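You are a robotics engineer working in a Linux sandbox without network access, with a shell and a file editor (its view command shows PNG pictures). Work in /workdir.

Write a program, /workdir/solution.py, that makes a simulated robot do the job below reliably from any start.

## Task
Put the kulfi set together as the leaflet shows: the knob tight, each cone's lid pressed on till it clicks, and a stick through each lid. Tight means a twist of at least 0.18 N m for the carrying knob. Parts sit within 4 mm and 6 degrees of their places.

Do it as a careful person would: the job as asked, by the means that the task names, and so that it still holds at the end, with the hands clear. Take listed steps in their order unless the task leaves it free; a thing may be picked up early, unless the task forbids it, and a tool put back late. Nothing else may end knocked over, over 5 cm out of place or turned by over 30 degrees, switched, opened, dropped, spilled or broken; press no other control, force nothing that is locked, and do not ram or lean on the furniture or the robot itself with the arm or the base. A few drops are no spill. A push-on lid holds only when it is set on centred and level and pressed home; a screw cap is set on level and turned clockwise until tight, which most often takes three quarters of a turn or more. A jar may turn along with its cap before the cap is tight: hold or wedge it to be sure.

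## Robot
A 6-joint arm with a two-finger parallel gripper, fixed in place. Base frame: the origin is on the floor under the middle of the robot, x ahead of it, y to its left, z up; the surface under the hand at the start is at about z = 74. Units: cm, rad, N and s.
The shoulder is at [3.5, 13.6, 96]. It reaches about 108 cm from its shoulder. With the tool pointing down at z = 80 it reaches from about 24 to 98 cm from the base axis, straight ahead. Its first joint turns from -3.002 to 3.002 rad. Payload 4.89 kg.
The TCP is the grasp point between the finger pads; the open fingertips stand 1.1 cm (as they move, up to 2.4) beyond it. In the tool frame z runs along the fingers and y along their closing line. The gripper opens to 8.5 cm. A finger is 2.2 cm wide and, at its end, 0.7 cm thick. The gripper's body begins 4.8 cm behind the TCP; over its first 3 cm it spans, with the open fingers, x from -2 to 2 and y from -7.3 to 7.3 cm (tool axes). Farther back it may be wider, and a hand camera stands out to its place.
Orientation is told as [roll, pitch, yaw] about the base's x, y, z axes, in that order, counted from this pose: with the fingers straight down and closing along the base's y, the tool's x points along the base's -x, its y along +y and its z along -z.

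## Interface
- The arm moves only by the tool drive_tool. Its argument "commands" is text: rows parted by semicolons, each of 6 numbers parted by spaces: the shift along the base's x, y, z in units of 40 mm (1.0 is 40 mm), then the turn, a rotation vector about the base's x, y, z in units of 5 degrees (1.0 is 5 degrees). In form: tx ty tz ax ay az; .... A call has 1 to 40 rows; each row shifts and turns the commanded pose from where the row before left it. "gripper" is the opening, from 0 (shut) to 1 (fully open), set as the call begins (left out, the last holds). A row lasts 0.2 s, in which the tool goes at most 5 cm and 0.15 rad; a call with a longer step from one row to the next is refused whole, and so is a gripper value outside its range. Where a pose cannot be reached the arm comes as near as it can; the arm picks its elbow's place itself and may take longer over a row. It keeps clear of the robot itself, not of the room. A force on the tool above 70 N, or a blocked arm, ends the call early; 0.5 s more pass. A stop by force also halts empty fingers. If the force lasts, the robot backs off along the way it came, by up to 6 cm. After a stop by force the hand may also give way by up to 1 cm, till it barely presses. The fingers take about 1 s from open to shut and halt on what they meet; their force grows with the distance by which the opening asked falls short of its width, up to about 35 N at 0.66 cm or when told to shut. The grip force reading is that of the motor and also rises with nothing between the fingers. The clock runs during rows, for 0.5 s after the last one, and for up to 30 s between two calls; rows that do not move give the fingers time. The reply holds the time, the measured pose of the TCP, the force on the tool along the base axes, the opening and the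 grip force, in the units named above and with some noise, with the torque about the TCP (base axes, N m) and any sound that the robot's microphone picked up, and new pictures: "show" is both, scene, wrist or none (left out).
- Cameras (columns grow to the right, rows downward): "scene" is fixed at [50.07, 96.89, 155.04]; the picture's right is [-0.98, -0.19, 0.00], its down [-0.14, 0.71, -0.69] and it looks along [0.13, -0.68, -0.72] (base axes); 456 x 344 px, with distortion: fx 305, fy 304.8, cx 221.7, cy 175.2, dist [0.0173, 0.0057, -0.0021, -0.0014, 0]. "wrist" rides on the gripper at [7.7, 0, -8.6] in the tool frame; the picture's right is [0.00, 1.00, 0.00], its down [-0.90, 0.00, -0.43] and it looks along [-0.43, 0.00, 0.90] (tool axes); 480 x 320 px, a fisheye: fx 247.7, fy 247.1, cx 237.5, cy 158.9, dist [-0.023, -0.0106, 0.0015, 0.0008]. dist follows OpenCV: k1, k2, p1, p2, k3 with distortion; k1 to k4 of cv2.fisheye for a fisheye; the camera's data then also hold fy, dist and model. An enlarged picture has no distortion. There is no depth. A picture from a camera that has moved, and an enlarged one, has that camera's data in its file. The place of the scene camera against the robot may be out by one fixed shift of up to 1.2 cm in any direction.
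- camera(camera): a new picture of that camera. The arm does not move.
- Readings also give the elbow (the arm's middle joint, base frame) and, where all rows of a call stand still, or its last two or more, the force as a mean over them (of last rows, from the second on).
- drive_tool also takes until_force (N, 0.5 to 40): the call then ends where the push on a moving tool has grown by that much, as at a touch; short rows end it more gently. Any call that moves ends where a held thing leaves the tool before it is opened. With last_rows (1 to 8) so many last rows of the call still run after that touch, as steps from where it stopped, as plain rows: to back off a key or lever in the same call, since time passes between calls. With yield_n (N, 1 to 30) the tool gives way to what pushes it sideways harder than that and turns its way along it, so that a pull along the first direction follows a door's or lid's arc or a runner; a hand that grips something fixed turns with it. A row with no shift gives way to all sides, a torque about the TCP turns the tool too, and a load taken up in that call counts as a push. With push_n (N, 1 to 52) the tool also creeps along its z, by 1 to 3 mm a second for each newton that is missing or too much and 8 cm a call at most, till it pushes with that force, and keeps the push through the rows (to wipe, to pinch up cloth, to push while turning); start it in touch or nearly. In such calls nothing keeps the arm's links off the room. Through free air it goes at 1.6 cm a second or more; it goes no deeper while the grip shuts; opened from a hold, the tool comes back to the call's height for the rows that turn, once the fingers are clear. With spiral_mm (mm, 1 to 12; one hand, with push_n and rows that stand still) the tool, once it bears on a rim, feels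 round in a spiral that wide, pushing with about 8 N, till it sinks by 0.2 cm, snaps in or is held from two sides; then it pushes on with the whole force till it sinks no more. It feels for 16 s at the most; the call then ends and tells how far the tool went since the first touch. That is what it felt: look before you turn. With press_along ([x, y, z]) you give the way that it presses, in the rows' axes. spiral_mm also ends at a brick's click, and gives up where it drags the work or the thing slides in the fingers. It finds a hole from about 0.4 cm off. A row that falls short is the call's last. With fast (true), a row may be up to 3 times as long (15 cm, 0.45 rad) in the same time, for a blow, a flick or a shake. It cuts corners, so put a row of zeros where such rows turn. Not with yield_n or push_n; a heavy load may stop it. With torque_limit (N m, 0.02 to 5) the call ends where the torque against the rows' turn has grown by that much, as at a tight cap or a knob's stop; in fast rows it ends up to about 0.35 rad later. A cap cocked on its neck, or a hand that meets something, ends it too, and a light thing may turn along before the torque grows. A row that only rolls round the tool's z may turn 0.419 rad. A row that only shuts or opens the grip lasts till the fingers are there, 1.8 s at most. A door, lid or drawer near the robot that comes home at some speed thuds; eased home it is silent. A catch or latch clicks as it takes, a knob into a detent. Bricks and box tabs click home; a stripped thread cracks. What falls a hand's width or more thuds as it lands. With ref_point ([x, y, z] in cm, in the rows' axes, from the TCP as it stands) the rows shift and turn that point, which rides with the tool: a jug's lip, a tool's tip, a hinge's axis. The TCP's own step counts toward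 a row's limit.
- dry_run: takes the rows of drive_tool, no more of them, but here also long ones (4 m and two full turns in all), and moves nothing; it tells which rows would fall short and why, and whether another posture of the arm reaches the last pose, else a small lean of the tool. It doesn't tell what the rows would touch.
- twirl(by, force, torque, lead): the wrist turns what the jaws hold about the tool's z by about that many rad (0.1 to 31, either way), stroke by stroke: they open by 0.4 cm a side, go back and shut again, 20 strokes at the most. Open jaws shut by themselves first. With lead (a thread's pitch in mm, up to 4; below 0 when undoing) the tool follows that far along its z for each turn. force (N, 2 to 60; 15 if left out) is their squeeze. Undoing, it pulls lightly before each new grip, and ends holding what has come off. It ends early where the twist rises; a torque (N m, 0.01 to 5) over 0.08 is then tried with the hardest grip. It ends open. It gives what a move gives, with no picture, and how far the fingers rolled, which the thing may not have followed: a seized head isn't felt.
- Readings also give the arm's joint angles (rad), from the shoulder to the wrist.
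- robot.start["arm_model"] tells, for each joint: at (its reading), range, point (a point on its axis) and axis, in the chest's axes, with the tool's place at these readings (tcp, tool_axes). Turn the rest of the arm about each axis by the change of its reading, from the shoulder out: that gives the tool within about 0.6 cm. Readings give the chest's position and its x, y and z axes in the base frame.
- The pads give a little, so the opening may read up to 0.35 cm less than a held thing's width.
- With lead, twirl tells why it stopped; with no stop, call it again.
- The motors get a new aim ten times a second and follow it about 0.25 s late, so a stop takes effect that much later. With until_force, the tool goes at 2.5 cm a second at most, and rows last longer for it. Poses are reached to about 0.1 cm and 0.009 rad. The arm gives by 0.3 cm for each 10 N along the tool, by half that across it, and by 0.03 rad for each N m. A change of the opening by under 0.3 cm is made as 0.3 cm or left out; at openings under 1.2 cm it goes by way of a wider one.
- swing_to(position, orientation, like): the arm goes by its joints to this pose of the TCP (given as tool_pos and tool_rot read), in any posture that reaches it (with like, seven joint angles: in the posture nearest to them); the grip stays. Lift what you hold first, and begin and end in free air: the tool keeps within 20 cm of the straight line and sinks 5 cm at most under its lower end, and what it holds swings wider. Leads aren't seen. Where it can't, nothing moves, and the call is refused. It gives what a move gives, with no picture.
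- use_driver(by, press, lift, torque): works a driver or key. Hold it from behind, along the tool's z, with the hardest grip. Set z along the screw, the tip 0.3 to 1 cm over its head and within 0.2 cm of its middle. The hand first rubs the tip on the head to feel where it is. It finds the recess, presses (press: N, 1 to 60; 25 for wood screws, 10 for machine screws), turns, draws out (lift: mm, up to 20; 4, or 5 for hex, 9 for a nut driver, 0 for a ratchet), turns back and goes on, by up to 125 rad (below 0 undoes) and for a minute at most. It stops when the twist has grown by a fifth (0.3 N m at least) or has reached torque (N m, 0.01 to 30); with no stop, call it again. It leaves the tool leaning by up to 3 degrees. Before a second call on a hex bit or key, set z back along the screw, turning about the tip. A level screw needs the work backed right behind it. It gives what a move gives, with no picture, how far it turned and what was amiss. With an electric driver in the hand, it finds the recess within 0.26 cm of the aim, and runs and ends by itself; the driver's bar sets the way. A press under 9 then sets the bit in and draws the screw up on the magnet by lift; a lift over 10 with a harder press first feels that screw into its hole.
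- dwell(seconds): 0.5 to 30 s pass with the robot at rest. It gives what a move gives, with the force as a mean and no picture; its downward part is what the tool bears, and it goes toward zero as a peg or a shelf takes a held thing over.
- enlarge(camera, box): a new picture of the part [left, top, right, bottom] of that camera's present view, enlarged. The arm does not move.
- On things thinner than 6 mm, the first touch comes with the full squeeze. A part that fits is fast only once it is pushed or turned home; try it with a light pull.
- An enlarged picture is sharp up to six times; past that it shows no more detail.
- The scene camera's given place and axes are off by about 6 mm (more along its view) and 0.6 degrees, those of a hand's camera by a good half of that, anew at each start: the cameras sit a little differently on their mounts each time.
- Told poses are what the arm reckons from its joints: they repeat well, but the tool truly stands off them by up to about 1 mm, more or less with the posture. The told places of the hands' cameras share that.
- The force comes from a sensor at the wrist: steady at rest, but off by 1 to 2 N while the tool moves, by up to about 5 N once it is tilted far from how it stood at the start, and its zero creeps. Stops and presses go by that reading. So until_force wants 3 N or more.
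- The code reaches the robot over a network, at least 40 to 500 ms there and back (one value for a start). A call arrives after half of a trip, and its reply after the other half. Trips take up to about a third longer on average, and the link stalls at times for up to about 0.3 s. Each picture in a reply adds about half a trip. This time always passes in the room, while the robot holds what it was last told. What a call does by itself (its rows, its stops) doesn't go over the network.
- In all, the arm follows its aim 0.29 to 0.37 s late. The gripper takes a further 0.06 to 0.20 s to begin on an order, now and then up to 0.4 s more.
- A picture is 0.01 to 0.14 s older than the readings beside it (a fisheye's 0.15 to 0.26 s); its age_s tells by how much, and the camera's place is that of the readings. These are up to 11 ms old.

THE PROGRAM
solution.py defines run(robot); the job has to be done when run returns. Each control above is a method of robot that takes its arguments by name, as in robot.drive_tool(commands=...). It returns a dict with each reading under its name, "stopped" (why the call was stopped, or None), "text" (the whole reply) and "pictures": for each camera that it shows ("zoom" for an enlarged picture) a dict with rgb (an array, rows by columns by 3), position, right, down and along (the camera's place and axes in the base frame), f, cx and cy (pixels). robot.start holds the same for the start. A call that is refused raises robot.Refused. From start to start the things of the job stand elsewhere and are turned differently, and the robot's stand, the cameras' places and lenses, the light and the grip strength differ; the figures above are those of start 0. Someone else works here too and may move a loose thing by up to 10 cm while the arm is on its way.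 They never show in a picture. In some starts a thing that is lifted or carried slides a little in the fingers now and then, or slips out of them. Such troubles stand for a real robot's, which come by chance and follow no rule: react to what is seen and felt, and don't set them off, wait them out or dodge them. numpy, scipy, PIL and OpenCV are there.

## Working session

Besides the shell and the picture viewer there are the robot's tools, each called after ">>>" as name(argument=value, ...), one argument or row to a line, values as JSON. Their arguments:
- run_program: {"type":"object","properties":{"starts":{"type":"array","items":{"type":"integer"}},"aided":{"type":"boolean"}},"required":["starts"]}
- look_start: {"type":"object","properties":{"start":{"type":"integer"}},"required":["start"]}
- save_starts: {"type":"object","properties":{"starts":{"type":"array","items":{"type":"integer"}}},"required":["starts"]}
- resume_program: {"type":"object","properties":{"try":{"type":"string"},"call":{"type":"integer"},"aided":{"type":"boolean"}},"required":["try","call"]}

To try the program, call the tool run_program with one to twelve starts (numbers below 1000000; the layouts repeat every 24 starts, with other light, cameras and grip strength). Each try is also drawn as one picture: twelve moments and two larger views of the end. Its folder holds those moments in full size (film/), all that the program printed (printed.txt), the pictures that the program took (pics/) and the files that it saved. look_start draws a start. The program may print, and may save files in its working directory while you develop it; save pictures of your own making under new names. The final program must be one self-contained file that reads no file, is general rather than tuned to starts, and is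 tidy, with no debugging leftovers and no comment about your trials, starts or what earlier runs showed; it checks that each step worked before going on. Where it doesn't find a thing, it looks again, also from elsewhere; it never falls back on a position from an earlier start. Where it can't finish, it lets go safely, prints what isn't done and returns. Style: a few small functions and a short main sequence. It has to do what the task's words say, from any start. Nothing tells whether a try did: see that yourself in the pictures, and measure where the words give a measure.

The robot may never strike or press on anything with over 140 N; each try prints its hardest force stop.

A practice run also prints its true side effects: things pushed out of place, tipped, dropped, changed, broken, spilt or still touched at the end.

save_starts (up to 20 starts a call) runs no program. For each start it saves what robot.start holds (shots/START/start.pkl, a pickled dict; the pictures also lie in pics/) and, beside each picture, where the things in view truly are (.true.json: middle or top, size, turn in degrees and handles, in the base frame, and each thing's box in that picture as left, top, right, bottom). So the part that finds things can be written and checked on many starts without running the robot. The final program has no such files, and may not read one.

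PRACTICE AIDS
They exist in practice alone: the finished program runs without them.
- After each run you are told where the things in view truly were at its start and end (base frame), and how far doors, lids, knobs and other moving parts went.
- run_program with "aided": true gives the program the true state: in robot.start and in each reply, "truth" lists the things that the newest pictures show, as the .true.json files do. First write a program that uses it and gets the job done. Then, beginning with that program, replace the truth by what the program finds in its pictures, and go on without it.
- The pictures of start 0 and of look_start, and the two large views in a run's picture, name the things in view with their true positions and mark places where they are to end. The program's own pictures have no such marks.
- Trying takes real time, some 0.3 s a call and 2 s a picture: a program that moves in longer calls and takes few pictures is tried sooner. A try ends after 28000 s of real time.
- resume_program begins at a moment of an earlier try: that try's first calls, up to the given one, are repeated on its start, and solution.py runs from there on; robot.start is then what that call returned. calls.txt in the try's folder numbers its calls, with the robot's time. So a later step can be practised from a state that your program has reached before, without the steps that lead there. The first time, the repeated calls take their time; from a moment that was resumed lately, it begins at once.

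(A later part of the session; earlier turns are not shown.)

```bash
cd /workdir && cat src/a_arm.py src/b_parts.py
```

```text
"""Puts the kulfi set together: rack, knob, six cones, six lids, six sticks. Units: cm, rad, N."""
from contextlib import suppress
from copy import copy
from dataclasses import dataclass, replace
from itertools import product

import cv2
import numpy as np
from numpy.linalg import inv, norm
from scipy import ndimage
from scipy.optimize import differential_evolution
from scipy.spatial.transform import Rotation

TABLE = 74.0
DOWN = np.diag([-1.0, 1.0, -1.0, 1.0])  # the tool's axes with the fingers straight down


class Trouble(Exception):
    """A step did not work."""


# ---------------------------------------------------------------- poses, as 4 x 4 matrices

def shift(x=0.0, y=0.0, z=0.0):
    pose = np.eye(4)
    pose[:3, 3] = x, y, z
    return pose


def turn(x=0.0, y=0.0, z=0.0):
    pose = np.eye(4)
    pose[:3, :3] = cv2.Rodrigues(np.array([x, y, z], float))[0]
    return pose


def nudge(six):
    return shift(*six[:3]) @ turn(*six[3:])


def gap(start, end):
    """The shift and the rotation vector, in base axes, from one pose to another."""
    return np.r_[end[:3, 3] - start[:3, 3], Rotation.from_matrix(end[:3, :3] @ start[:3, :3].T).as_rotvec()]


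def moved(pose, points):
    return np.asarray(points, float) @ pose[:3, :3].T + pose[:3, 3]


def apart(one, other):
    return norm(one[:2, 3] - other[:2, 3])


def upright(pose):
    return pose[2, 2] > 0.8


def heading(pose):
    return np.arctan2(pose[1, 0] - pose[0, 1], pose[0, 0] + pose[1, 1])


# ---------------------------------------------------------------- the arm

AXIS, SHOULDER, REACH = 6.0, 96.0, 80.9      # first joint's x, shoulder's z, usable length of both long links
SIDE, WRIST, HAND = 13.3, 10.0, 24.2         # the wrist's offsets, out to the TCP


def posture(tool):
    """Pan, the forearm's end (outward, up) and the three wrist angles that give a tool pose."""
    x, y, z = moved(tool, (0, 0, -HAND)) - (AXIS, 0, 0)
    out = np.sqrt(max(x * x + y * y - SIDE ** 2, 0))
    pan = np.arctan2(y, x) - np.arctan2(SIDE, out)
    pitch, side, spin = Rotation.from_matrix((turn(z=-pan) @ tool @ DOWN)[:3, :3]).as_euler('YXZ')
    return np.array([pan, out - WRIST * np.cos(pitch), z + WRIST * np.sin(pitch), pitch, side, spin])


def tool_pose(pan, out, up, pitch, side, spin):
    return (shift(AXIS) @ turn(z=pan) @ shift(out, SIDE, up) @ turn(y=pitch) @ shift(WRIST)
            @ turn(x=side) @ turn(z=spin) @ shift(z=-HAND) @ DOWN)


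def reachable(tool):
    _, out, up, pitch, side, spin = posture(tool)
    return out > 18 and np.hypot(out, up - SHOULDER) < REACH and max(abs(pitch), abs(side)) < 1.3 and abs(spin) < 2.9


def raised(tool, height):
    """The pose lifted to a height, and drawn in as far as the arm's reach needs."""
    joints = posture(shift(z=max(height - tool[2, 3], 0)) @ tool)
    joints[1] = min(joints[1], np.sqrt(REACH ** 2 - (joints[2] - SHOULDER) ** 2))
    return tool_pose(*joints)


def fingertip(width):
    """How far the fingertips stand beyond the TCP."""
    return np.interp(width, (0, 2.8, 4.3, 6, 8.5), (2.42, 2.38, 2.21, 1.92, 1.1))


class Arm:
    """Moves the hand and keeps the last readings."""

    def __init__(self, robot):
        self.robot, self.sounds = robot, ''
        self.read(robot.start)
        self.aim = self.tool

    def read(self, reply):
        self.reply, self.width, self.force = reply, reply['width'], np.array(reply['ft_force'])
        self.sounds += str(reply.get('heard') or '')
        self.tool = shift(*reply['tool_pos']) @ DOWN
        self.tool[:3, :3] = Rotation.from_euler('xyz', reply['tool_rot']).as_matrix() @ DOWN[:3, :3]

    def drive(self, path, rest=2, **options):
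        """Runs through close poses, then rests for some rows. Tells whether it was stopped."""
        path = [self.aim, *path]
        rows = [gap(a, b) / np.repeat((4, np.radians(5)), 3) for a, b in zip(path, path[1:])] + [np.zeros(6)] * rest
        for first in range(0, len(rows), 40):
            text = ';'.join(' '.join(f'{value:.5f}' for value in row) for row in rows[first:first + 40])
            self.read(self.robot.drive_tool(commands=text, **options))
            if self.reply['stopped']:
                self.aim = self.tool
                return True
        self.aim = path[-1]
        if norm(self.force) < 6:  # unloaded, the measured pose shows where the commanded one lies
            error = gap(self.aim, self.tool)
            error /= 3 if norm(error[:3]) < 0.6 else 1
            self.aim = shift(*error[:3]) @ self.aim @ turn(*self.aim[:3, :3].T @ error[3:])
        return False

    def path(self, goals, step):
        poses = [self.aim]
        for goal in goals:
            start, end = posture(poses[-1]), posture(goal)
            swing = abs(end - start)[[0, 3, 4, 5]]
            length = max(norm(gap(poses[-1], goal)[:3]), swing @ (85, 26, 24, 0) + norm((end - start)[1:3]))
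            count = int(max(length / step, swing.sum() / 0.14)) + 1
            poses += [tool_pose(*joints) for joints in np.linspace(start, end, count + 1)[1:]]
        return poses[1:]

    def move(self, *goals, step=3.5):
        if self.drive(self.path(goals, step)):
            raise Trouble(self.reply['stopped'])

    def withdraw(self, height):
        """Lifts the open hand off a part. The robot may stop once, taking the part for a lost load."""
        goal = shift(z=height) @ self.aim
        if self.drive(self.path([goal], 2.0)):
            self.move(goal)

    def travel(self, goal, height):
        """Goes up to a height, across, and down to the goal."""
        self.move(raised(self.aim, height), raised(goal, height), goal)

    def feel(self, goal, force=4.0, step=0.3):
        """Goes toward the goal until something is touched. Tells whether it was."""
        return self.drive(self.path([goal], step), until_force=force)

    def spiral(self):
        """Feels round for a hole with a light push downward."""
        self.drive([], rest=1, push_n=8, spiral_mm=4, press_along=[0, 0, -1])
        self.aim = self.tool

    def rub(self, goal):
        """Goes sideways toward the goal, bearing lightly on what lies below."""
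        self.drive(self.path([goal], 0.2), push_n=5, press_along=[0, 0, -1])
        self.aim = self.tool

    def grip(self, width):
        self.drive([], rest=4, gripper=min(width / 8.5, 1))


# ---------------------------------------------------------------- the parts, each with its foot at z = 0

def ring(radius, z, x=0.0, y=0.0):
    angles = np.linspace(0, 2 * np.pi, 32, endpoint=False)
    return np.c_[x + radius * np.cos(angles), y + radius * np.sin(angles), np.full(32, z)]


def plate(length, width, corner, z):
    return np.vstack([ring(corner, z, i * (length / 2 - corner), j * (width / 2 - corner))
                      for i, j in product((-1, 1), (-1, 1))])


# How well a pixel fits a material, from log(green / red), log(green / blue) and log(green),
# each counted from the table top's own, which takes out the light and the camera's colour cast.
MATERIALS = {
    'table': lambda a, b, light: np.minimum(1.7 - abs(b + 0.4 * a + 0.02) / 0.08, 2.2 - abs(a + 0.05) / 0.14),
    'steel': lambda a, b, light: 1.1 - np.hypot(a - 0.48, b + 0.12) / 0.45,
    'dark': lambda a, b, light: np.minimum(1.4 - np.hypot(a - 0.5, b + 0.14) / 0.25, 2 - light / 0.35),
    'shade': lambda a, b, light: 0.7 - light / 1.5,
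    'teal': lambda a, b, light: (a - 0.35) / 0.75,
    'orange': lambda a, b, light: np.minimum((b + 0.4 * a) / np.clip(0.7 - 0.6 * light, 0.25, 0.7),
                                             (0.2 + 0.45 * np.maximum(light, 0) - a) / 0.15),
    'wood': lambda a, b, light: np.minimum(2 - abs(b + 0.4 * a - 0.25) / 0.11, 2.2 - abs(a - 0.2) / 0.1),
    'bamboo': lambda a, b, light: 1.25 - np.hypot(a - 0.3, b - 0.36) / 0.31,
}


@dataclass(frozen=True, eq=False)
class Kind:
    name: str
    material: str         # what lies inside its outlines
    outlines: list        # corner points of convex bodies: the first is solid, the others are holes in it
    bulk: list            # upright cylinders that enclose it: x, y, top, radius
    turns: int = 24       # in how many directions it is the same
    grip: float = 0.0     # the height at which it is gripped
    handles: tuple = (np.eye(4),)  # the places for the fingers, from that point
    pad: float = 0.0      # how far beyond the TCP that point is to lie
    floor: float = 0.15   # how far the fingertips stay above its lowest point
    width: float = 0.0    # how wide it is there
    opening: float = 0.0  # how far the fingers open for it


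HOLES = [(0, -4.4), (0, 4.4), (-6.2, -4.4), (6.2, -4.4), (-6.2, 4.4), (6.2, 4.4)]
SOCKETS = list(product((-4, 0, 4), (-2, 2)))

BASE = Kind('base', 'steel', [plate(20.8, 16.8, 1.9, 0.82)],
            [(x, y, 1.0, 5.5) for x, y in HOLES] + [(0, 0, 10.3, 1.0)], turns=2)
LEAFLET = Kind('leaflet', 'steel', [np.array([(x, y, 1.88 * x) for x in (0, 15.8) for y in (-21, 21)])],
               [(x + 2, y, 1.88 * end, 2.0) for x, end in ((0, 1), (1, 2), (2, 4), (4, 7), (7, 11), (11, 16))
                for y in np.linspace(-19.5, 19.5, 27)], turns=1)
BLOCK = Kind('block', 'wood', [np.r_[plate(12, 6.4, 0.6, 0), plate(12, 6.4, 0.6, 3)]],
             [(x, y, 3.0, 2.0) for x in (-4.4, -1.5, 1.5, 4.4) for y in (-1.6, 1.6)], turns=2)
RACK = Kind('rack', 'teal', [np.r_[plate(19.66, 15.64, 2.0, 3.9), plate(19.66, 15.64, 2.0, 4.2)]]
            + [ring(1.85, 4.05, x, y) for x, y in HOLES], [(x, y, 4.2, 4.6) for x, y in HOLES] + [(0, 0, 7.9, 1.3)],
            turns=2, grip=6.6, handles=(np.eye(4), turn(z=np.pi / 2)), pad=0.8, width=2.25, opening=5.5)
KNOB = Kind('knob', 'steel', [np.r_[ring(1.53, 0.72), ring(1.53, 2.75), ring(1.3, 3.0)]], [(0, 0, 3.0, 1.6)],
            grip=2.1, pad=1.2, width=3.0, opening=5.0)
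CONE = Kind('cone', 'shade', [ring(2.05, 8.2)], [(0, 0, 7.9, 2.2)], grip=8.0, pad=0.0, width=4.2, opening=6.0)
LID = Kind('lid', 'orange', [np.r_[ring(2.5, 0), ring(2.5, 0.95), ring(2.35, 1.1)]],
           [(0, 0, 1.1, 2.6), (0, 0, 2.0, 0.7)], grip=1.6, pad=2.0, floor=1.2, width=1.4, opening=3.0)
STICK = Kind('stick', 'bamboo', [np.r_[ring(0.1, 0), ring(0.2, 0.15), ring(0.2, 14)]], [(0, 0, 14, 0.5)],
             grip=12.7, pad=0.5, floor=-0.1, width=0.4, opening=2.2)
STICK_IN_BLOCK = replace(STICK, outlines=[np.r_[ring(0.2, 2.5), ring(0.2, 14)]])
STICK_IN_LID = replace(STICK, outlines=[np.r_[ring(0.2, 9.0), ring(0.2, 14)]])

# Each part's whole outline, and how it is gripped when it has fallen over or is hard to reach.
WHOLE = {
    LEAFLET: replace(LEAFLET, outlines=[np.array([(x, y, slope * x) for x in np.linspace(0, 16, 9)
                                                  for y in np.linspace(-21, 21, 9) for slope in (0, 1.88)])]),
    RACK: replace(RACK, grip=4.05, width=3.2, opening=4.6,
                  handles=[shift(x, y) @ turn(z=np.pi / 2) for x in (-3.1, 3.1) for y in (-4.4, 4.4)]),
    KNOB: replace(KNOB, outlines=[np.r_[ring(0.8, 0), KNOB.outlines[0]]], grip=1.85, opening=4.4),
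    CONE: replace(CONE, material='steel', outlines=[np.r_[ring(1.25, 0), ring(2.05, 8.2)]], grip=6.0,
                  handles=[shift(z=z) for z in (0, -1.8, -3.6)], pad=1.0, width=3.7, opening=5.0),
    LID: replace(LID, outlines=[np.r_[LID.outlines[0], ring(0.7, 2.0)]], grip=0.55, pad=1.2, floor=0.15, width=5.1, opening=6.6),
    STICK: replace(STICK, grip=7.0, handles=[shift(z=z) for z in (0, -3, 3, -5.7, 5.7)]),
}


def lying(middle, height, angle):
    return shift(-middle, 0, height) @ turn(y=np.radians(angle))


# How each part can rest on the table: upright, on its side, upside down. A lid on its side falls upright when let go.
RESTS = {'rack': [np.eye(4)], 'knob': [np.eye(4), lying(1.5, 1.54, 90), lying(0, 3.0, 180)],
         'cone': [np.eye(4), lying(4.1, 1.2, 84.4), lying(0, 8.2, 180)],
         'lid': [np.eye(4), lying(0.5, 2.1, 55), lying(0.5, 2.4, 70), lying(0, 2.0, 180), lying(0.3, 2.09, 151.4)],
         'stick': [lying(7.0, 0.2, 90)]}

# Where each part's foot belongs, from the foot of the base.
SEATS = {RACK: [shift(z=1.0)], KNOB: [shift(z=8.9)], CONE: [shift(x, y, 1.0) for x, y in HOLES],
         LID: [shift(x, y, 8.4) for x, y in HOLES], STICK: [shift(x, y, 1.4) for x, y in HOLES]}


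@dataclass(eq=False)
class Thing:
    kind: Kind
    pose: np.ndarray

    def stands(self):
        return self.pose[2, 2] > 0.99 and self.pose[2, 3] < TABLE + 0.8

    def lowest(self):
        return min(self.pose[2, 3], moved(self.pose, WHOLE[self.kind].outlines[0])[:, 2].min())

    def cylinders(self):
        """Upright cylinders that enclose it as it stands or lies: x, y, top, radius."""
        lean = norm(self.pose[:2, 2])
        return [(*moved(self.pose, (x, y, z)) + (0, 0, radius * lean), radius) for x, y, top, radius in self.kind.bulk
                for z in ([top] if self.pose[2, 2] > 0.98 else np.linspace(0, top, 9))]
```

```bash
cd /workdir && cat src/c_eye.py src/d_find.py
```

```text
# ---------------------------------------------------------------- measuring in the wrist camera's pictures

def camera_pose(picture):
    pose = shift(*picture['position'])
    pose[:3, :3] = Rotation.from_matrix(np.c_[picture['right'], picture['down'], picture['along']]).as_matrix()
    return pose


def pixels(picture, points):
    """Where points, given in the camera's axes, lie in its picture."""
    x, y, z = np.moveaxis(points, -1, 0)
    scale = 1 / np.maximum(z, 1e-3)
    if picture.get('model') == 'fisheye':
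        off = np.hypot(x, y) + 1e-9
        angle = np.arctan2(off, z)
        scale = angle * np.polyval([*picture['dist'][::-1], 1], angle ** 2) / off
    return picture['cx'] + picture['f'] * scale * x, picture['cy'] + picture.get('fy', picture['f']) * scale * y


def silhouette(corners):
    """Points on a convex body's outline, closer where it bends, with the outward normals, in the camera's axes."""
    loop = corners[cv2.convexHull((corners[:, :2] / corners[:, 2:]).astype(np.float32), returnPoints=False)[:, 0]]
    sides = np.roll(loop, -1, 0) - loop
    ends = np.r_[0, np.cumsum(norm(sides, axis=1) ** 0.7)]
    along = np.interp(np.linspace(0, ends[-1], int(ends[-1] * 2) + 24, endpoint=False), ends, range(len(ends)))
    side = along.astype(int)
    points = loop[side] + sides[side] * (along - side)[:, None]
    normals = np.cross(sides[side], points)
    return points, normals / norm(normals, axis=1, keepdims=True)


class View:
    """One picture of the wrist camera."""

    def __init__(self, eye, picture):
        self.eye, self.picture, self.maps = eye, picture, {}
        self.tool, self.width, self.told = eye.arm.tool, eye.arm.width, camera_pose(picture)

    @property
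    def camera(self):
        return self.told @ self.eye.mount

    def likeness(self, material, points):
        """How much like a material the picture is, from 0 to 1, at points in the camera's axes."""
        if material not in self.maps:
            rgb = cv2.GaussianBlur(self.picture['rgb'].astype(np.float32), (0, 0), 0.7)
            red, green, blue = np.moveaxis(np.log((rgb + 8) / (self.eye.table_colour + 8)), -1, 0)
            self.maps[material] = np.clip(MATERIALS[material](green - red, green - blue, green), 0, 1)
        return ndimage.map_coordinates(self.maps[material], pixels(self.picture, points)[::-1], order=1, mode='nearest')

    def shows(self, points):
        """Which points, in the camera's axes, are in the picture and not behind the fingers."""
        column, row = pixels(self.picture, points)
        rows, columns = self.picture['rgb'].shape[:2]
        inside = (column > 2) & (column < columns - 3) & (row > 2) & (row < rows - 3)
        inside &= points[..., 2] > 0.55 * norm(points, axis=-1)
        mount = inv(self.tool) @ self.camera
        (x, y, z), (x0, _, z0) = np.moveaxis(moved(mount, points), -1, 0), mount[:3, 3]
        share = np.minimum((fingertip(self.width) + 0.15 - z0) / np.maximum(z - z0, 1e-3), 1)
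        x, y = x0 + share * (x - x0), share * y
        return inside & ~((x < 1.3) & ((abs(y) > self.width / 2 - 0.1) | (x < -5)))

    def without(self, things, material):
        """A copy in which the leaflet, and those of some things that are of a material, look like the table.

        The things are given from the lowest up.
        """
        view, rgb = copy(self), self.picture['rgb'].copy()
        for thing in things:
            kind = WHOLE.get(thing.kind, thing.kind)
            mask = np.zeros(rgb.shape[:2], np.uint8)
            for index, corners in enumerate(kind.outlines):
                points = moved(inv(self.camera) @ thing.pose, corners)
                points = points[points[:, 2] > 0.2 * norm(points, axis=1)]
                if len(points):
                    cv2.fillConvexPoly(mask, cv2.convexHull(np.int32(np.c_[pixels(self.picture, points)])), int(index == 0))
            if kind.material == material or thing.kind is LEAFLET:
                rgb[ndimage.binary_dilation(mask, iterations=int(self.picture['f'] / 80))] = self.eye.table_colour
            else:
                rgb[mask > 0] = self.picture['rgb'][mask > 0]
        view.picture, view.maps = {**self.picture, 'rgb': rgb}, {}
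        return view

    def edges(self, kind, pose, span):
        """Points of a part's outline, the normals of the planes in which edges are seen near them, and their strength."""
        found = []
        for index, corners in enumerate(kind.outlines):
            points, normals = silhouette(moved(inv(self.camera) @ pose, corners))
            pixel = np.median(norm(points, axis=1)) / self.picture['f']
            offsets = np.linspace(-1, 1, 41) * max(span, 3 * pixel)
            spacing = offsets[1] - offsets[0]
            profile = self.likeness(kind.material, points[:, None] + offsets[:, None] * normals[:, None])
            blur = max(pixel, spacing, 0.02) / spacing
            fall = ndimage.gaussian_filter1d(profile, blur, order=1, mode='nearest') * blur * (3 if index else -3)
            best = np.clip((fall * np.exp(-(offsets / offsets[0]) ** 2)).argmax(1), 1, 39)
            before, strength, after = (fall[np.arange(len(best)), best + k] for k in (-1, 0, 1))
            offset = offsets[best] + spacing * np.clip((after - before) / (4 * strength - 2 * (before + after) + 1e-9), -1, 1)
            planes = normals - points * (offset / (points ** 2).sum(1))[:, None]
            found.append(np.c_[points, planes, strength, np.full(len(best), pixel)][self.shows(points)])
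        found = np.vstack(found)
        return found[:, :3], found[:, 3:6], found[:, 6], found[:, 7]


def fit(views, kind, guess, slack, mount_slack=(0,) * 6, spans=(0.9, 0.6, 0.3, 0.15, 0.12)):
    """Fits a part's outlines to the pictures. Gives its pose and the share of the outlines that was found.

    The slacks tell how far the part (about its grip point) and the camera's mount may be out in shift
    and turn. A last unknown takes up the blur, which makes all edges seem a little wider.
    """
    eye, frame = views[0].eye, shift(*moved(guess, (0, 0, kind.grip)))
    mount, slack, change, pose = eye.mount, np.r_[slack, mount_slack, 0.015], np.zeros(13), guess
    for span in spans:
        rows, misses, clear, near = [], [], [], []
        for view in views:
            points, planes, strength, pixel = view.edges(kind, pose, span)
            to_frame = inv(frame @ nudge((change * slack)[:6])) @ view.camera
            facing = planes @ to_frame[:3, :3].T
            rows.append(np.c_[facing, np.cross(moved(to_frame, points), facing),
                              -planes, -np.cross(points, planes), np.ones(len(points))])
            misses.append((planes * points).sum(1) + change[12] * slack[12])
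            clear.append(strength > 0.12)
            near.append(np.maximum(1.2 * pixel, 0.09))
        rows, misses, clear, near = (np.concatenate(each) for each in (rows, misses, clear, near))
        rows, rest, start = rows * slack, misses, change
        for scale in np.geomspace(span, span / 3, 6):
            weighted = rows.T * clear / (1 + (rest / scale) ** 2) ** 2 / scale ** 2
            change = np.linalg.solve(weighted @ rows + np.eye(13), weighted @ (rows @ start - misses))
            rest = misses + rows @ (change - start)
        pose = frame @ nudge((change * slack)[:6]) @ inv(frame) @ guess
        eye.mount = mount @ nudge((change * slack)[6:12])
    return pose, (clear & (abs(rest) < near)).sum() / max(len(rest), 20)


FLAT = (1, 1, 0, 0, 0, 0.1)                 # the slack of a thing that rests at a known height
LEANING = (0.3, 0.3, 0, 0.04, 0.04, 0)      # of one that may also lean
FREE = (0.5, 0.5, 0.4, 0.1, 0.1, 0.05)      # of one that may also stand high
SWINGING = (0.15, 0.15, 0, 0.1, 0.1, 0)     # of a stick in the fingers
ANYHOW = (1, 1, 1, 0.3, 0.3, 0.3)           # of one that has fallen
WIDE_SPANS = (2.0, 1.3, 0.9, 0.6, 0.3, 0.2, 0.12)


class Eye:
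    """The wrist camera."""

    def __init__(self, arm):
        self.arm, self.mount, self.table_colour = arm, np.eye(4), None
        self.lens = arm.robot.start['pictures']['wrist']
        self.on_tool = inv(arm.tool) @ camera_pose(self.lens)

    def wide(self):
        return View(self, self.arm.robot.camera(camera='wrist')['pictures']['wrist'])

    def zoom(self, points):
        """An enlarged picture of some points and a margin round them."""
        points = moved(inv(self.arm.tool @ self.on_tool), points)
        corners = np.c_[pixels(self.lens, points)]
        margin = 1.5 * self.lens['f'] / norm(points, axis=1).min()
        size = self.lens['rgb'].shape[1::-1]
        box = np.clip([corners.min(0) - margin, corners.max(0) + margin], 0, size).astype(int)
        if min(box[1] - box[0]) < 20:
            raise Trouble('the place to look at is out of sight')
        return View(self, self.arm.robot.enlarge(camera='wrist', box=box.ravel().tolist())['pictures']['zoom'])

    def measure(self, kind, guess, *slacks, least=0.3, others=()):
        """Looks closely at a part and gives its pose. A later slack counts only where it fits clearly better."""
        view = self.zoom(moved(guess, kind.outlines[0]))
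        starts = [(guess, WIDE_SPANS)] + [(pose, WIDE_SPANS[3:]) for pose in (guess, *others)]
        fits = [(*fit([view], kind, pose, slack, spans=spans), 0.08 * rank)
                for rank, slack in enumerate(slacks) for pose, spans in starts[::-1]]
        pose, share, _ = max(fits, key=lambda result: result[1] - result[2])
        if share < least:
            raise Trouble(f'the {kind.name} is not where it was expected')
        return pose

    def calibrate(self, pose):
        """Looks at the base from all round to learn how the camera sits on the hand. Gives the base's pose."""
        x, y = pose[:2, 3]
        views = []
        for spin, height, side in ((0, 30, -9), (0, 30, 9), (1.6, 22, 0), (0, 18, 0), (-1.6, 22, 0), (-2.5, 28, 0)):
            goal = shift(x, y, TABLE) @ turn(z=np.arctan2(y, x - AXIS) + spin) @ shift(1, side) @ DOWN
            self.arm.travel(raised(goal, TABLE + height), TABLE + 18)
            views.append(self.zoom(moved(pose, BASE.outlines[0])))
        pose, share = fit(views, BASE, pose, FLAT, mount_slack=(0.5,) * 3 + (0.01,) * 3, spans=WIDE_SPANS[1:])
        if share < 0.7:
            self.mount = np.eye(4)
            raise Trouble('the pictures of the base do not agree')
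        return pose


# ---------------------------------------------------------------- finding things on the table

CELL = 0.4
GRID = np.stack(np.meshgrid(np.arange(20, 120, CELL), np.arange(-48, 100, CELL), [0.0], indexing='ij'), -1)[:, :, 0]
# Where the table is looked over from: distance, bearing and outward lean of the hand.
LOOKOUTS = [(36, -0.35, 0), (36, 0.3, 0), (40, 0.95, 0), (60, 0.8, 0), (60, 0.28, 0), (60, -0.25, 0),
            (80, -0.25, 0.17), (80, 0.1, 0.17), (80, 0.45, 0.17), (80, 0.8, 0.17)]


def overhead(views, material, height):
    """A map of the table: how much like a material the pictures are at a height above it."""
    total, weights = 0, 1e-12
    for view in views:
        points = moved(inv(view.camera), GRID + (0, 0, TABLE + height))
        weight = view.shows(points) / norm(points, axis=-1) ** 4
        total, weights = total + weight * view.likeness(material, points), weights + weight
    return (total / weights).astype(np.float32)


def spots(chart, outline, yaws, allowed, least):
    """The poses on the table, best first, at which a map is filled inside an outline and empty around it."""
    radius = norm(outline[:, :2], axis=1).max()
    half = int((radius + 2.4) / CELL)
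    scores = []
    for yaw in yaws:
        inside = np.zeros((2 * half + 1,) * 2, np.uint8)
        corners = np.int32(16 * (moved(turn(z=yaw), outline)[:, 1::-1] / CELL + half))
        cv2.fillConvexPoly(inside, cv2.convexHull(corners), 1, shift=4)
        around = ndimage.binary_dilation(inside, iterations=4) & ~ndimage.binary_dilation(inside)
        scores.append(cv2.filter2D(chart, -1, inside / inside.sum() - 2 * around / around.sum()))
    score, best = np.max(scores, 0) * allowed, np.argmax(scores, 0)
    while score.max() > least:
        cell = np.unravel_index(score.argmax(), score.shape)
        yield shift(*GRID[cell][:2], TABLE) @ turn(z=yaws[best[cell]])
        score[norm(GRID - GRID[cell], axis=-1) < radius + 2] = 0


def covered(things, margin):
    """The cells of the map that lie under some things."""
    cells = np.zeros(GRID.shape[:2], bool)
    for x, y, _, radius in (cylinder for thing in things for cylinder in thing.cylinders()):
        cells |= np.hypot(GRID[..., 0] - x, GRID[..., 1] - y) < radius + margin
    return cells


class Survey:
    """Pictures of the whole table and what they show."""

    def __init__(self, views):
        self.views = views
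        self.bare = overhead(views, 'table', 0)
        labels, _ = ndimage.label(ndimage.binary_opening(self.bare > 0.25, iterations=3))
        largest = labels == np.bincount(labels[labels > 0]).argmax()
        self.top = ndimage.binary_fill_holes(ndimage.binary_closing(largest, iterations=8))
        hull = cv2.convexHull(cv2.findNonZero(np.uint8(largest)))
        self.extent = cv2.fillConvexPoly(np.zeros(largest.shape, np.uint8), hull, 1) > 0
        self.inner = ndimage.binary_erosion(self.extent, iterations=3)

    def walls(self):
        """Cylinders for the walls that may rise behind and beside the table."""
        border = ndimage.binary_dilation(self.extent, iterations=8) & ~ndimage.binary_dilation(self.extent, iterations=7)
        cells = GRID[border & (GRID[..., 0] > 45)][::5]
        return np.c_[cells[:, :2], np.tile((TABLE + 60, 2.0), (len(cells), 1))]

    def find_leaflet(self):
        """The leaflet, which hides a wide piece of the table's far side."""
        cells = GRID[ndimage.binary_opening(self.extent & ~self.top, np.ones((5, 75)))]
        if not len(cells):
            return []
        front = cells[cells[:, 0] < cells[:, 0].min() + 3]
        guess = shift(front[:, 0].min(), front[:, 1].mean(), TABLE)
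        return [Thing(LEAFLET, fit(self.views, LEAFLET, guess, (2, 2, 0, 0, 0, 0.1), spans=(4, 3, *WIDE_SPANS))[0])]

    def find(self, kind, material, height, count, others=(), rest=np.eye(4), least=0.38):
        """The parts of one kind that rest in one way on the table, away from some other things."""
        yaws = np.arange(0, 2 * np.pi, 0.13)[:49 if not upright(rest) else 25 if kind.turns == 2 else 1]
        allowed = ~covered(others, 0.5) & (self.extent if kind.turns == 2 else self.top)
        found = spots(overhead(self.views, material, height), moved(rest, kind.outlines[0]), yaws, allowed, least)
        look = replace(kind, material=material)
        return [fit(self.views, look, pose @ rest, FLAT)[0] for _, pose in zip(range(count), found)]

    def signs(self, view, material, points):
        """How much like a material a picture is at some points, leaving out what is not seen against the table top."""
        eye = view.camera[:3, 3]
        behind = eye + (points - eye) * (TABLE - eye[2]) / (points[..., 2:] - eye[2])
        cells = np.moveaxis((behind - GRID[0, 0])[..., :2] / CELL, -1, 0)
        points = moved(inv(view.camera), points)
        return ndimage.map_coordinates(self.inner, cells, order=0) * view.shows(points) * view.likeness(material, points)

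    def clues(self, kind, known, count=4):
        """The points, best first, around which the most of a part's material is left over by the known things."""
        views = [view.without(known, kind.material) for view in self.views]
        size = np.ptp(kind.outlines[0], axis=0).max() / CELL
        heights, scores = TABLE + np.array([0.3, 2, 4, 6, 8, 10]), []
        for height in heights:
            points = GRID + (0, 0, height)
            weights = [view.shows(local) / norm(local, axis=-1) ** 2 + 1e-12
                       for view in views for local in [moved(inv(view.camera), points)]]
            chart = np.average([self.signs(view, kind.material, points) for view in views], 0, weights) ** 3
            scores.append(ndimage.gaussian_filter(chart, size / 4) - ndimage.gaussian_filter(chart, size / 2))
        score, best = np.max(scores, 0), np.argmax(scores, 0)
        for _ in range(count):
            cell = np.unravel_index(score.argmax(), score.shape)
            yield GRID[cell] + (0, 0, heights[best[cell]])
            score[norm(GRID - GRID[cell], axis=-1) < size * CELL / 2 + 3] = -1

    def rough_poses(self, views, kind, point, known):
        """The pose near a point in which a part covers the most of its material in some pictures, both ways round."""
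        corners, dice = kind.outlines[0], np.random.default_rng(0)
        middle = (corners.min(0) + corners.max(0)) / 2
        one, other = dice.choice(corners - middle, (2, 80))
        body = 0.95 * (one + (other - one) * dice.beta(0.6, 0.6, (80, 1)))
        for hole in kind.outlines[1:]:
            body = body[norm(body + middle - hole.mean(0), axis=1) > 2]
        clean = [view.without(known, kind.material) for view in views]

        def misfit(six):
            points = body @ Rotation.from_euler('ZYZ', six[3:].T).as_matrix().transpose(0, 2, 1) + six[:3].T[:, None]
            cover = 0
            for view in clean:
                flat = moved(inv(view.camera), points)
                flat = flat[..., :2] / flat[..., 2:] * norm(view.camera[:3, 3] - point)
                flat -= flat.mean(1, keepdims=True)
                area = np.linalg.det(flat.transpose(0, 2, 1) @ flat) ** 0.5
                cover += np.sqrt(self.signs(view, kind.material, points).mean(1) * area ** 0.5)
            return -cover * np.exp(np.minimum(points[..., 2].min(1) - TABLE, 0))

        bounds = [*zip(point[:2] - 4, point[:2] + 4), (TABLE, TABLE + 13), (-4, 4), (0, np.pi), (0, np.pi)]
        six = differential_evolution(misfit, bounds, strategy='randtobest1bin', popsize=30, maxiter=120, tol=0, seed=0,
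                                     polish=False, vectorized=True, updating='deferred').x
        return [shift(*six[:3]) @ turn(*Rotation.from_euler('ZYZ', six[3:]).as_rotvec()) @ turn(y=flip) @ shift(*-middle)
                for flip in (0, np.pi)]

    def search(self, views, kind, point, known, levels):
        """The pose of a part near a point, best resting on one of some levels, and the share of it that was found."""
        whole = WHOLE[kind]
        poses = self.rough_poses(views, whole, point, known)
        middle = (poses[0][:3, 3] + poses[1][:3, 3]) / 2
        yaw = heading(poses[0]) if kind is RACK else np.arctan2(poses[0][1, 2], poses[0][0, 2])
        guesses = [(whole, pose, ANYHOW) for pose in poses]
        guesses += [(whole, shift(*middle[:2], level) @ turn(z=yaw + k * np.pi / 4) @ rest, FLAT)
                    for level in levels for rest in RESTS[kind.name] for k in range(8)]
        if kind is STICK:
            guesses += [(STICK_IN_BLOCK, shift(*point[:2], TABLE + 0.5), LEANING)]
        else:
            guesses += [(kind, shift(point[0] + x, point[1] + y, level), FLAT)
                        for level in levels for x, y in product((0, -2, 2), repeat=2)]

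        def best(guesses):
            fits = [(look, *fit(views, look, pose, slack, spans=WIDE_SPANS[1:]), slack) for look, pose, slack in guesses]
            return max(fits, key=lambda result: result[2] + 0.15 * (result[3] is not ANYHOW) + 0.02 * result[1][2, 2])

        look, pose, share, slack = best(guesses)
        if look is WHOLE[STICK]:
            look, pose, share, slack = best((look, pose @ shift(z=along), slack) for along in np.arange(-4.5, 5, 1.5))
        return pose, share

    def free_spot(self, things, near):
        """A bare place within easy reach that has room all round and lies near a pose."""
        room = CELL * ndimage.distance_transform_edt((self.bare > 0.6) & ~covered(things, 1.0))
        out = np.hypot(GRID[..., 0] - AXIS, GRID[..., 1])
        merit = np.minimum(room, 13) * (abs(out - 58) < 22) - 0.2 * np.maximum(out - 60, 0)
        merit -= 0.04 * norm(GRID - near[:3, 3] * (1, 1, 0), axis=-1)
        return shift(*GRID[np.unravel_index(merit.argmax(), merit.shape)][:2], TABLE)
```

```bash
cd /workdir && cat src/e_plan.py; sed -n 1,230p src/f_job.py
```

```text
# ---------------------------------------------------------------- choosing how to hold a part

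LEANS = np.radians([0, *range(8, 170, 8), -8, -16])
HOVER = 7.0


def hand_balls(tool, width):
    """Balls that enclose the fingers, the hand, its camera and the wrist: x, y, z, radius."""
    tip, half = fingertip(width), width / 2
    balls = [(x, side * (half + 0.35), tip - 0.4, 0.4) for x in (-0.75, 0, 0.75) for side in (-1, 1)]
    balls += [(x, side * (half + 0.7), tip - back, 0.75) for x in (-0.45, 0.45) for side in (-1, 1) for back in (1.3, 2.4, 3.5)]
    balls += [(0, side * (half + 1.2), z, 2.0) for side in (-1, 1) for z in (-3.8, -6.3)]
    balls += [(0, 0, -7, 2.8), (0, 0, -11, 4.2), (0, 0, -15, 4.4), (0, 0, -20, 4.6), (0, 0, -HAND, 6.0),
              (8.4, 0, -10, 2.6), (5.5, 0, -13, 2.0), (-5, 0, -10.5, 2.8)]
    balls = np.array(balls)
    pan, out, up = posture(tool)[:3]
    wrist = moved(shift(AXIS) @ turn(z=pan), [(out, side, up) for side in (-1, 6, SIDE)])
    return np.r_[np.c_[moved(tool, balls[:, :3]), balls[:, 3]], np.c_[wrist, (6.2,) * 3]]


def clearance(tool, width, cylinders):
    """How far the hand stays from some upright cylinders and, but for the fingers, from the table."""
    balls = hand_balls(tool, width)
    beside = norm(balls[:, None, :2] - cylinders[:, :2], axis=2) - cylinders[:, 3]
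    above = balls[:, None, 2] - cylinders[:, 2]
    gaps = np.hypot(np.maximum(beside, 0), np.maximum(above, 0)).min(1, initial=99)
    return (np.minimum(gaps, balls[:, 2] - TABLE + 9 * (balls[:, 3] < 1)) - balls[:, 3]).min()


def best_of(tools, width, cylinders):
    """The merit and the pose of the best hand pose. What clears upright cylinders can also be left straight up."""
    best = -np.inf, None
    for tool in tools:
        tilt = np.arccos(min(-tool[2, 2], 1))
        if tilt < 1.25 and reachable(tool) and reachable(shift(z=HOVER) @ tool):
            room = clearance(tool, width, cylinders)
            merit = min(room, 1.5) - 0.1 * abs(posture(tool)[5]) - tilt * (1.3 + tilt)
            if room > 0.25 and merit > best[0]:
                best = merit, tool
    return best


def alike(kind, pose):
    """All poses in which a part is the same as in this one."""
    return [pose @ turn(z=2 * np.pi * k / kind.turns) for k in range(kind.turns)]


def nearest_alike(kind, pose, other):
    return max(alike(kind, pose), key=lambda each: np.sum(each[:3, :3] * other[:3, :3]))


def grasps(thing, hold, handle, lean):
    """Hand poses that close across a part's axis and lean from it by an angle."""
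    floor = thing.lowest() + hold.floor
    for pose in alike(hold, thing.pose):
        tool = pose @ shift(z=hold.grip) @ handle @ turn(y=-lean) @ DOWN @ shift(z=-hold.pad)
        lowest = moved(tool, [(x, y * hold.width, fingertip(hold.width)) for x in (-1.1, 1.1) for y in (-0.6, 0.6)])[:, 2].min()
        if upright(thing.pose) or abs(tool[2, 1]) < 0.14 + 0.04 * hold.width:
            yield shift(z=max(floor - lowest, 0)) @ tool


def setting_down(hold, held, goals, cylinders):
    """The merit and the best pose of the hand when a held part is at one of some goals."""
    return best_of([pose @ inv(held) for goal in goals for pose in alike(hold, goal)], hold.opening, cylinders)


def choose_grasp(thing, hold, goals, cylinders, leans):
    """The hand pose for taking a part that also lets it be put at one of some goals, or None."""
    best = -np.inf, None
    around = cylinders - np.outer(cylinders[:, 2] < thing.lowest() + 0.6, (0, 0, 0.8, 0))  # what it lies on may be touched
    for handle, lean in product(hold.handles, leans):
        merit, tool = best_of(grasps(thing, hold, handle, lean), hold.opening, around)
        merit -= 0.1 * abs(handle[2, 3])
        if merit + 1.5 > best[0]:
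            merit += setting_down(hold, inv(tool) @ thing.pose, goals, cylinders)[0]
            best = max(best, (merit, tool), key=lambda option: option[0])
    return best[1]


def choose_drag(thing, cylinders):
    """The shift that takes a lying part most into the open, and the pose of the shut hand on top of the part, or None."""
    hold, own = WHOLE[thing.kind], np.array(thing.cylinders())
    outward = turn(z=np.arctan2(thing.pose[1, 3], thing.pose[0, 3] - AXIS))
    higher = cylinders[cylinders[:, 2] > thing.lowest() + 0.4]

    def openness(way):
        gaps = [norm(own[:, None, :2] + way[:2] * share - higher[:, :2], axis=2) - higher[:, 3] for share in (0.3, 0.6, 1)]
        return sum(min(each.min(), 8) for each in gaps) - 0.2 * way @ outward[:, 0]

    way = max((turn(z=k * np.pi / 8) @ (5, 0, 0, 0) for k in range(16)), key=openness)
    rise = hold.width / 2 * norm(thing.pose[:2, 2])
    tops = [(thing.pose @ shift(z=hold.grip) @ handle)[:3, 3] + (0, 0, rise) for handle in hold.handles]
    tools = [shift(*top) @ outward @ turn(y=-lean) @ turn(z=k * np.pi / 6) @ DOWN @ shift(z=-fingertip(0))
             for top in tops for lean in (0, 0.3, 0.6) for k in range(12)]
    return shift(*way[:3]), best_of(tools, 0, np.r_[cylinders, cylinders - way / 2, cylinders - way])[1]


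# ---------------------------------------------------------------- knowing what is where

CLEAR = TABLE + 17.0                        # a level above everything that stands on the table
LEVELS = [TABLE, TABLE + 5.2, TABLE + 9.5]  # what a part may fall on: the table, the fitted rack, the fitted lids


class Scene:
    """The things on the table and how they are found."""

    def __init__(self, robot):
        self.arm = Arm(robot)
        self.eye = Eye(self.arm)
        self.troubles = Trouble, robot.Refused
        self.base = self.survey = None
        self.leaflet, self.walls = [], np.zeros((0, 4))
        self.loose = None                 # the things that are not fitted yet
        self.fitted = []                  # the kind and the seat of each part that is in its place
        self.hold = self.held = None      # how the part in the hand is held, and its pose in the tool's axes

    def things(self):
        fitted = [Thing(kind, self.base @ seat) for kind, seat in self.fitted]
        return [*self.leaflet, Thing(BASE, self.base), *fitted, *(self.loose or [])]

    def free_seats(self, kind):
        return [seat for seat in SEATS[kind] if not any(seat is taken for _, taken in self.fitted)]

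    def in_seat(self, kind, pose, seat):
        goal = self.base @ seat
        return apart(goal, pose) < 0.9 and abs(goal[2, 3] - pose[2, 3]) < 1.0 and pose[2, 2] > 0.98

    def obstacles(self, but=None):
        return np.r_[[cylinder for thing in self.things() if thing is not but for cylinder in thing.cylinders()], self.walls]

    def travel(self, goal):
        """Takes the hand to a pose, keeping it and its load above everything on the way."""
        hang = 3.0
        if self.hold:
            below = self.arm.tool[2, 3] - moved(self.arm.tool @ self.held, self.hold.outlines[0])[:, 2].min()
            hang = max(hang, below, norm(self.held[:3, 3]) + 1.0)
        self.arm.travel(goal, CLEAR + hang)

    def circle(self, point, radius):
        """Enlarged pictures of a place from four sides."""
        views = []
        frame = shift(*point[:2], TABLE) @ turn(z=np.arctan2(point[1], point[0] - AXIS))
        for spin, back in ((-1.5, 9), (0, 9), (0, -8), (1.5, 9)):
            goals = [raised(frame @ shift(-inward) @ turn(z=spin) @ shift(-back) @ DOWN, TABLE + 25) for inward in range(0, 25, 6)]
            self.travel(next((goal for goal in goals if clearance(goal, 8.5, self.obstacles()) > 2), goals[-1]))
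            views.append(self.eye.zoom(np.r_[ring(radius, point[2] - 2, *point[:2]), ring(radius, point[2] + 3, *point[:2])]))
        return views

    def look_around(self):
        """Looks over the whole table and finds the base and, with an empty hand, every loose part."""
        views = []
        if not self.hold:
            self.arm.move(raised(self.arm.aim, CLEAR + 3))
            self.arm.grip(8.5)
        for distance, bearing, lean in LOOKOUTS:
            self.travel(shift(AXIS) @ turn(z=bearing) @ shift(distance, 0, TABLE + 34) @ turn(y=-lean) @ DOWN)
            views.append(self.eye.wide())
        if self.eye.table_colour is None:
            self.eye.table_colour = np.median([view.picture['rgb'][40:190, 120:360] for view in views[:6]], (0, 1, 2))
        self.survey = Survey(views)
        self.leaflet, self.walls = self.survey.find_leaflet(), self.survey.walls()
        close = self.find_base()
        if not self.hold:
            doubtful = self.find_standing()
            for kind in SEATS:
                for _ in range(len(self.free_seats(kind)) - sum(thing.kind is kind for thing in self.loose)):
                    self.hunt(kind, close, doubtful)

    def find_base(self):
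        """Finds the base, by the rack once that is on it. Gives the close pictures that it took."""
        kind, seat = (RACK, SEATS[RACK][0]) if self.fitted else (BASE, np.eye(4))
        found = self.survey.find(kind, kind.material, moved(seat, kind.outlines[0])[:, 2].max(), 1, rest=seat, least=0.05)
        if self.base is None:
            if not found:
                raise Trouble('the base is not to be seen')
            self.base = self.eye.calibrate(found[0])
            return []
        for guess in found + [self.base @ seat]:
            views = self.circle(guess[:3, 3] + (0, 0, 6), 12)
            pose, share = fit(views, kind, guess, FLAT, spans=WIDE_SPANS[1:])
            if share > 0.25:
                self.base = nearest_alike(kind, pose, self.base) @ inv(seat)
                break
        return views

    def find_standing(self):
        """Finds the parts that stand on the table. Those that are new in their places are given back as doubtful."""
        before, self.loose = self.loose, []

        def find(kind, material, height, **how):
            poses = self.survey.find(kind, material, height, len(self.free_seats(kind)), self.things(), **how)
            self.loose += [Thing(kind, pose) for pose in poses]

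        find(RACK, 'teal', 4.0)
        find(LID, 'orange', 1.0, least=0.3)
        blocks = [(block, [fit(self.survey.views, STICK_IN_BLOCK, block @ shift(x, y, 0.5), LEANING) for x, y in SOCKETS])
                  for block in self.survey.find(BLOCK, 'wood', 2.5, 3, self.things(), least=0.15)]
        if blocks:
            block, fits = max(blocks, key=lambda each: sum(share for _, share in each[1] if share > 0.3))
            fits = sorted(fits, key=lambda result: -result[1])[:len(self.free_seats(STICK))]
            self.loose += [Thing(BLOCK, block)] + [Thing(STICK, stood_up(pose)) for pose, share in fits if share > 0.3]
        find(CONE, 'dark', 8.2)
        find(KNOB, 'dark', 1.8)
        doubtful = [thing for thing in self.loose if before is not None and thing.kind is not BLOCK and not any(
            old.kind is thing.kind and old.stands() and apart(old.pose, thing.pose) < 1.5 for old in before)]
        self.loose = [thing for thing in self.loose if thing not in doubtful]
        return doubtful

    def hunt(self, kind, close, doubtful):
        """Looks for a part that has fallen or was moved: in a free seat, where one seemed to stand, then anywhere."""
        for seat in self.free_seats(kind) if close else []:
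            pose, share = fit(close, STICK_IN_LID if kind is STICK else kind, self.base @ seat, FREE)
            if share > 0.5 and self.in_seat(kind, pose, seat) and all(apart(pose, thing.pose) > 1 for thing in self.loose):
                return self.loose.append(Thing(kind, pose))
        whole, best = WHOLE[kind], (None, 0.4)
        points = [moved(thing.pose, (0, 0, whole.outlines[0][:, 2].max() / 2)) for thing in doubtful if thing.kind is kind]
        for point in points[:1] + list(self.survey.clues(whole, self.things() + doubtful)):
            views = self.circle(point, np.ptp(whole.outlines[0], axis=0).max() / 2 + 3.5)
            levels = LEVELS if apart(shift(*point), self.base) < 14 else LEVELS[:1]
            best = max(best, self.survey.search(views, kind, point, self.things(), levels), key=lambda result: result[1])
            if best[1] > 0.55:
                break
        if points:
            doubtful.remove(next(thing for thing in doubtful if thing.kind is kind))
        if best[0] is not None:
            self.loose.append(Thing(kind, best[0]))


def stood_up(pose):
    """The pose of a stick that leans in its hole, if it stood upright."""
    return shift(*moved(pose, (0, 0, 1.5))[:2], TABLE + 0.5) @ turn(z=heading(pose))


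# ---------------------------------------------------------------- taking a part and setting it down

class Job(Scene):
    """The steps that all parts have in common."""

    def free_spot(self):
        return self.survey.free_spot(self.things(), self.base)

    def resting_places(self, kind):
        """The poses of a part in a free place: those in which it stands, then those in which it lies."""
        spot = self.free_spot()
        return [[spot @ turn(z=k * np.pi / 4) @ rest for k in range(1 if upright(rest) and kind.turns > 2 else 8)]
                for rest in RESTS[kind.name] if rest[2, 2] > -0.5]

    def hover(self, tool, width):
        """Takes the empty hand to above a pose."""
        self.arm.move(raised(self.arm.aim, CLEAR + 3))
        if abs(self.arm.width - width) > 0.3:
            self.arm.grip(width)
        self.travel(shift(z=HOVER) @ tool)

    def descend(self, tool):
        self.arm.move(shift(z=HOVER - 1) @ tool)
        self.arm.feel(tool, force=6.0, step=0.5)
        if self.arm.tool[2, 3] > tool[2, 3] + 0.6:
            raise Trouble('the hand met something on its way down')

    def measure(self, thing, hold):
        """The pose of a loose part, from close by."""
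        if hold is STICK and thing.stands():
            leans = [thing.pose @ shift(z=1.5) @ turn(x, y) @ shift(z=-1.5) for x, y in product((-0.06, 0, 0.06), repeat=2)]
            return stood_up(self.eye.measure(STICK_IN_BLOCK, thing.pose, LEANING, least=0.6, others=leans))
        return self.eye.measure(hold, thing.pose, FLAT, least=0.45 if thing.stands() else 0.2)

    def pick(self, thing, hold, tool):
        """Takes a part with a hand pose, after looking from above and again just before the fingers close."""
        arm, offset = self.arm, inv(thing.pose) @ tool
        self.loose.remove(thing)
        self.hover(tool, hold.opening)
        thing.pose = self.measure(thing, hold)
        tool = thing.pose @ offset
        self.descend(tool)
        pose = self.measure(thing, hold)
        if apart(pose @ offset, tool) > (0.6 if thing.stands() else 1.5):
            raise Trouble('it has moved')
        arm.grip(0)
        self.hold, self.held = hold, inv(arm.tool) @ pose
        if not hold.width * 0.5 < arm.width < hold.width + 0.6:
            self.let_go()
            raise Trouble('the fingers did not close on it')
        arm.move(shift(z=4) @ tool, step=1.5)

    def check_hold(self):
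        if not self.hold or self.arm.width < self.hold.width * 0.5:
            self.hold = None
            raise Trouble('it is not in the fingers')

    def let_go(self):
        self.hold = None
        self.arm.grip(self.arm.width + 1.2)

    def fetch(self, kind, goal):
        """Takes a fallen part of a kind, else the nearest. One that cannot go straight to its goal is set down in a free place."""
        for thing in sorted((thing for thing in self.loose if thing.kind is kind),
                            key=lambda thing: (thing.stands(), apart(thing.pose, shift(AXIS)))):
            cylinders = self.obstacles(but=thing)
            holds = [kind, WHOLE[kind]] if upright(thing.pose) else [WHOLE[kind]]
            if kind in holds or kind is STICK:
                tool = choose_grasp(thing, kind, [goal], cylinders, LEANS[:1] if kind is KNOB else LEANS)
                if tool is not None:
                    return self.pick(thing, kind, tool)
            for goals, hold in product(self.resting_places(kind), holds):
                tool = choose_grasp(thing, hold, goals, cylinders, LEANS)
                if tool is not None:
                    self.pick(thing, hold, tool)
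                    pose = self.put_down()
                    return self.loose.append(Thing(kind, pose)) if upright(pose) else self.look_around()
            if not thing.stands() and self.drag(thing):
                return self.look_around()
        raise Trouble('none is in sight and in reach')

    def drag(self, thing):
        """Draws a lying part into the open with the fingertips on top of it. Tells whether there was room for that."""
        way, tool = choose_drag(thing, self.obstacles(but=thing))
        if tool is not None:
            self.hover(tool, 0)
            self.arm.move(shift(z=1.5) @ tool)
            self.arm.feel(shift(z=-1.5) @ tool)
            self.arm.rub(way @ self.arm.aim)
            self.arm.withdraw(HOVER)
        return tool is not None
```

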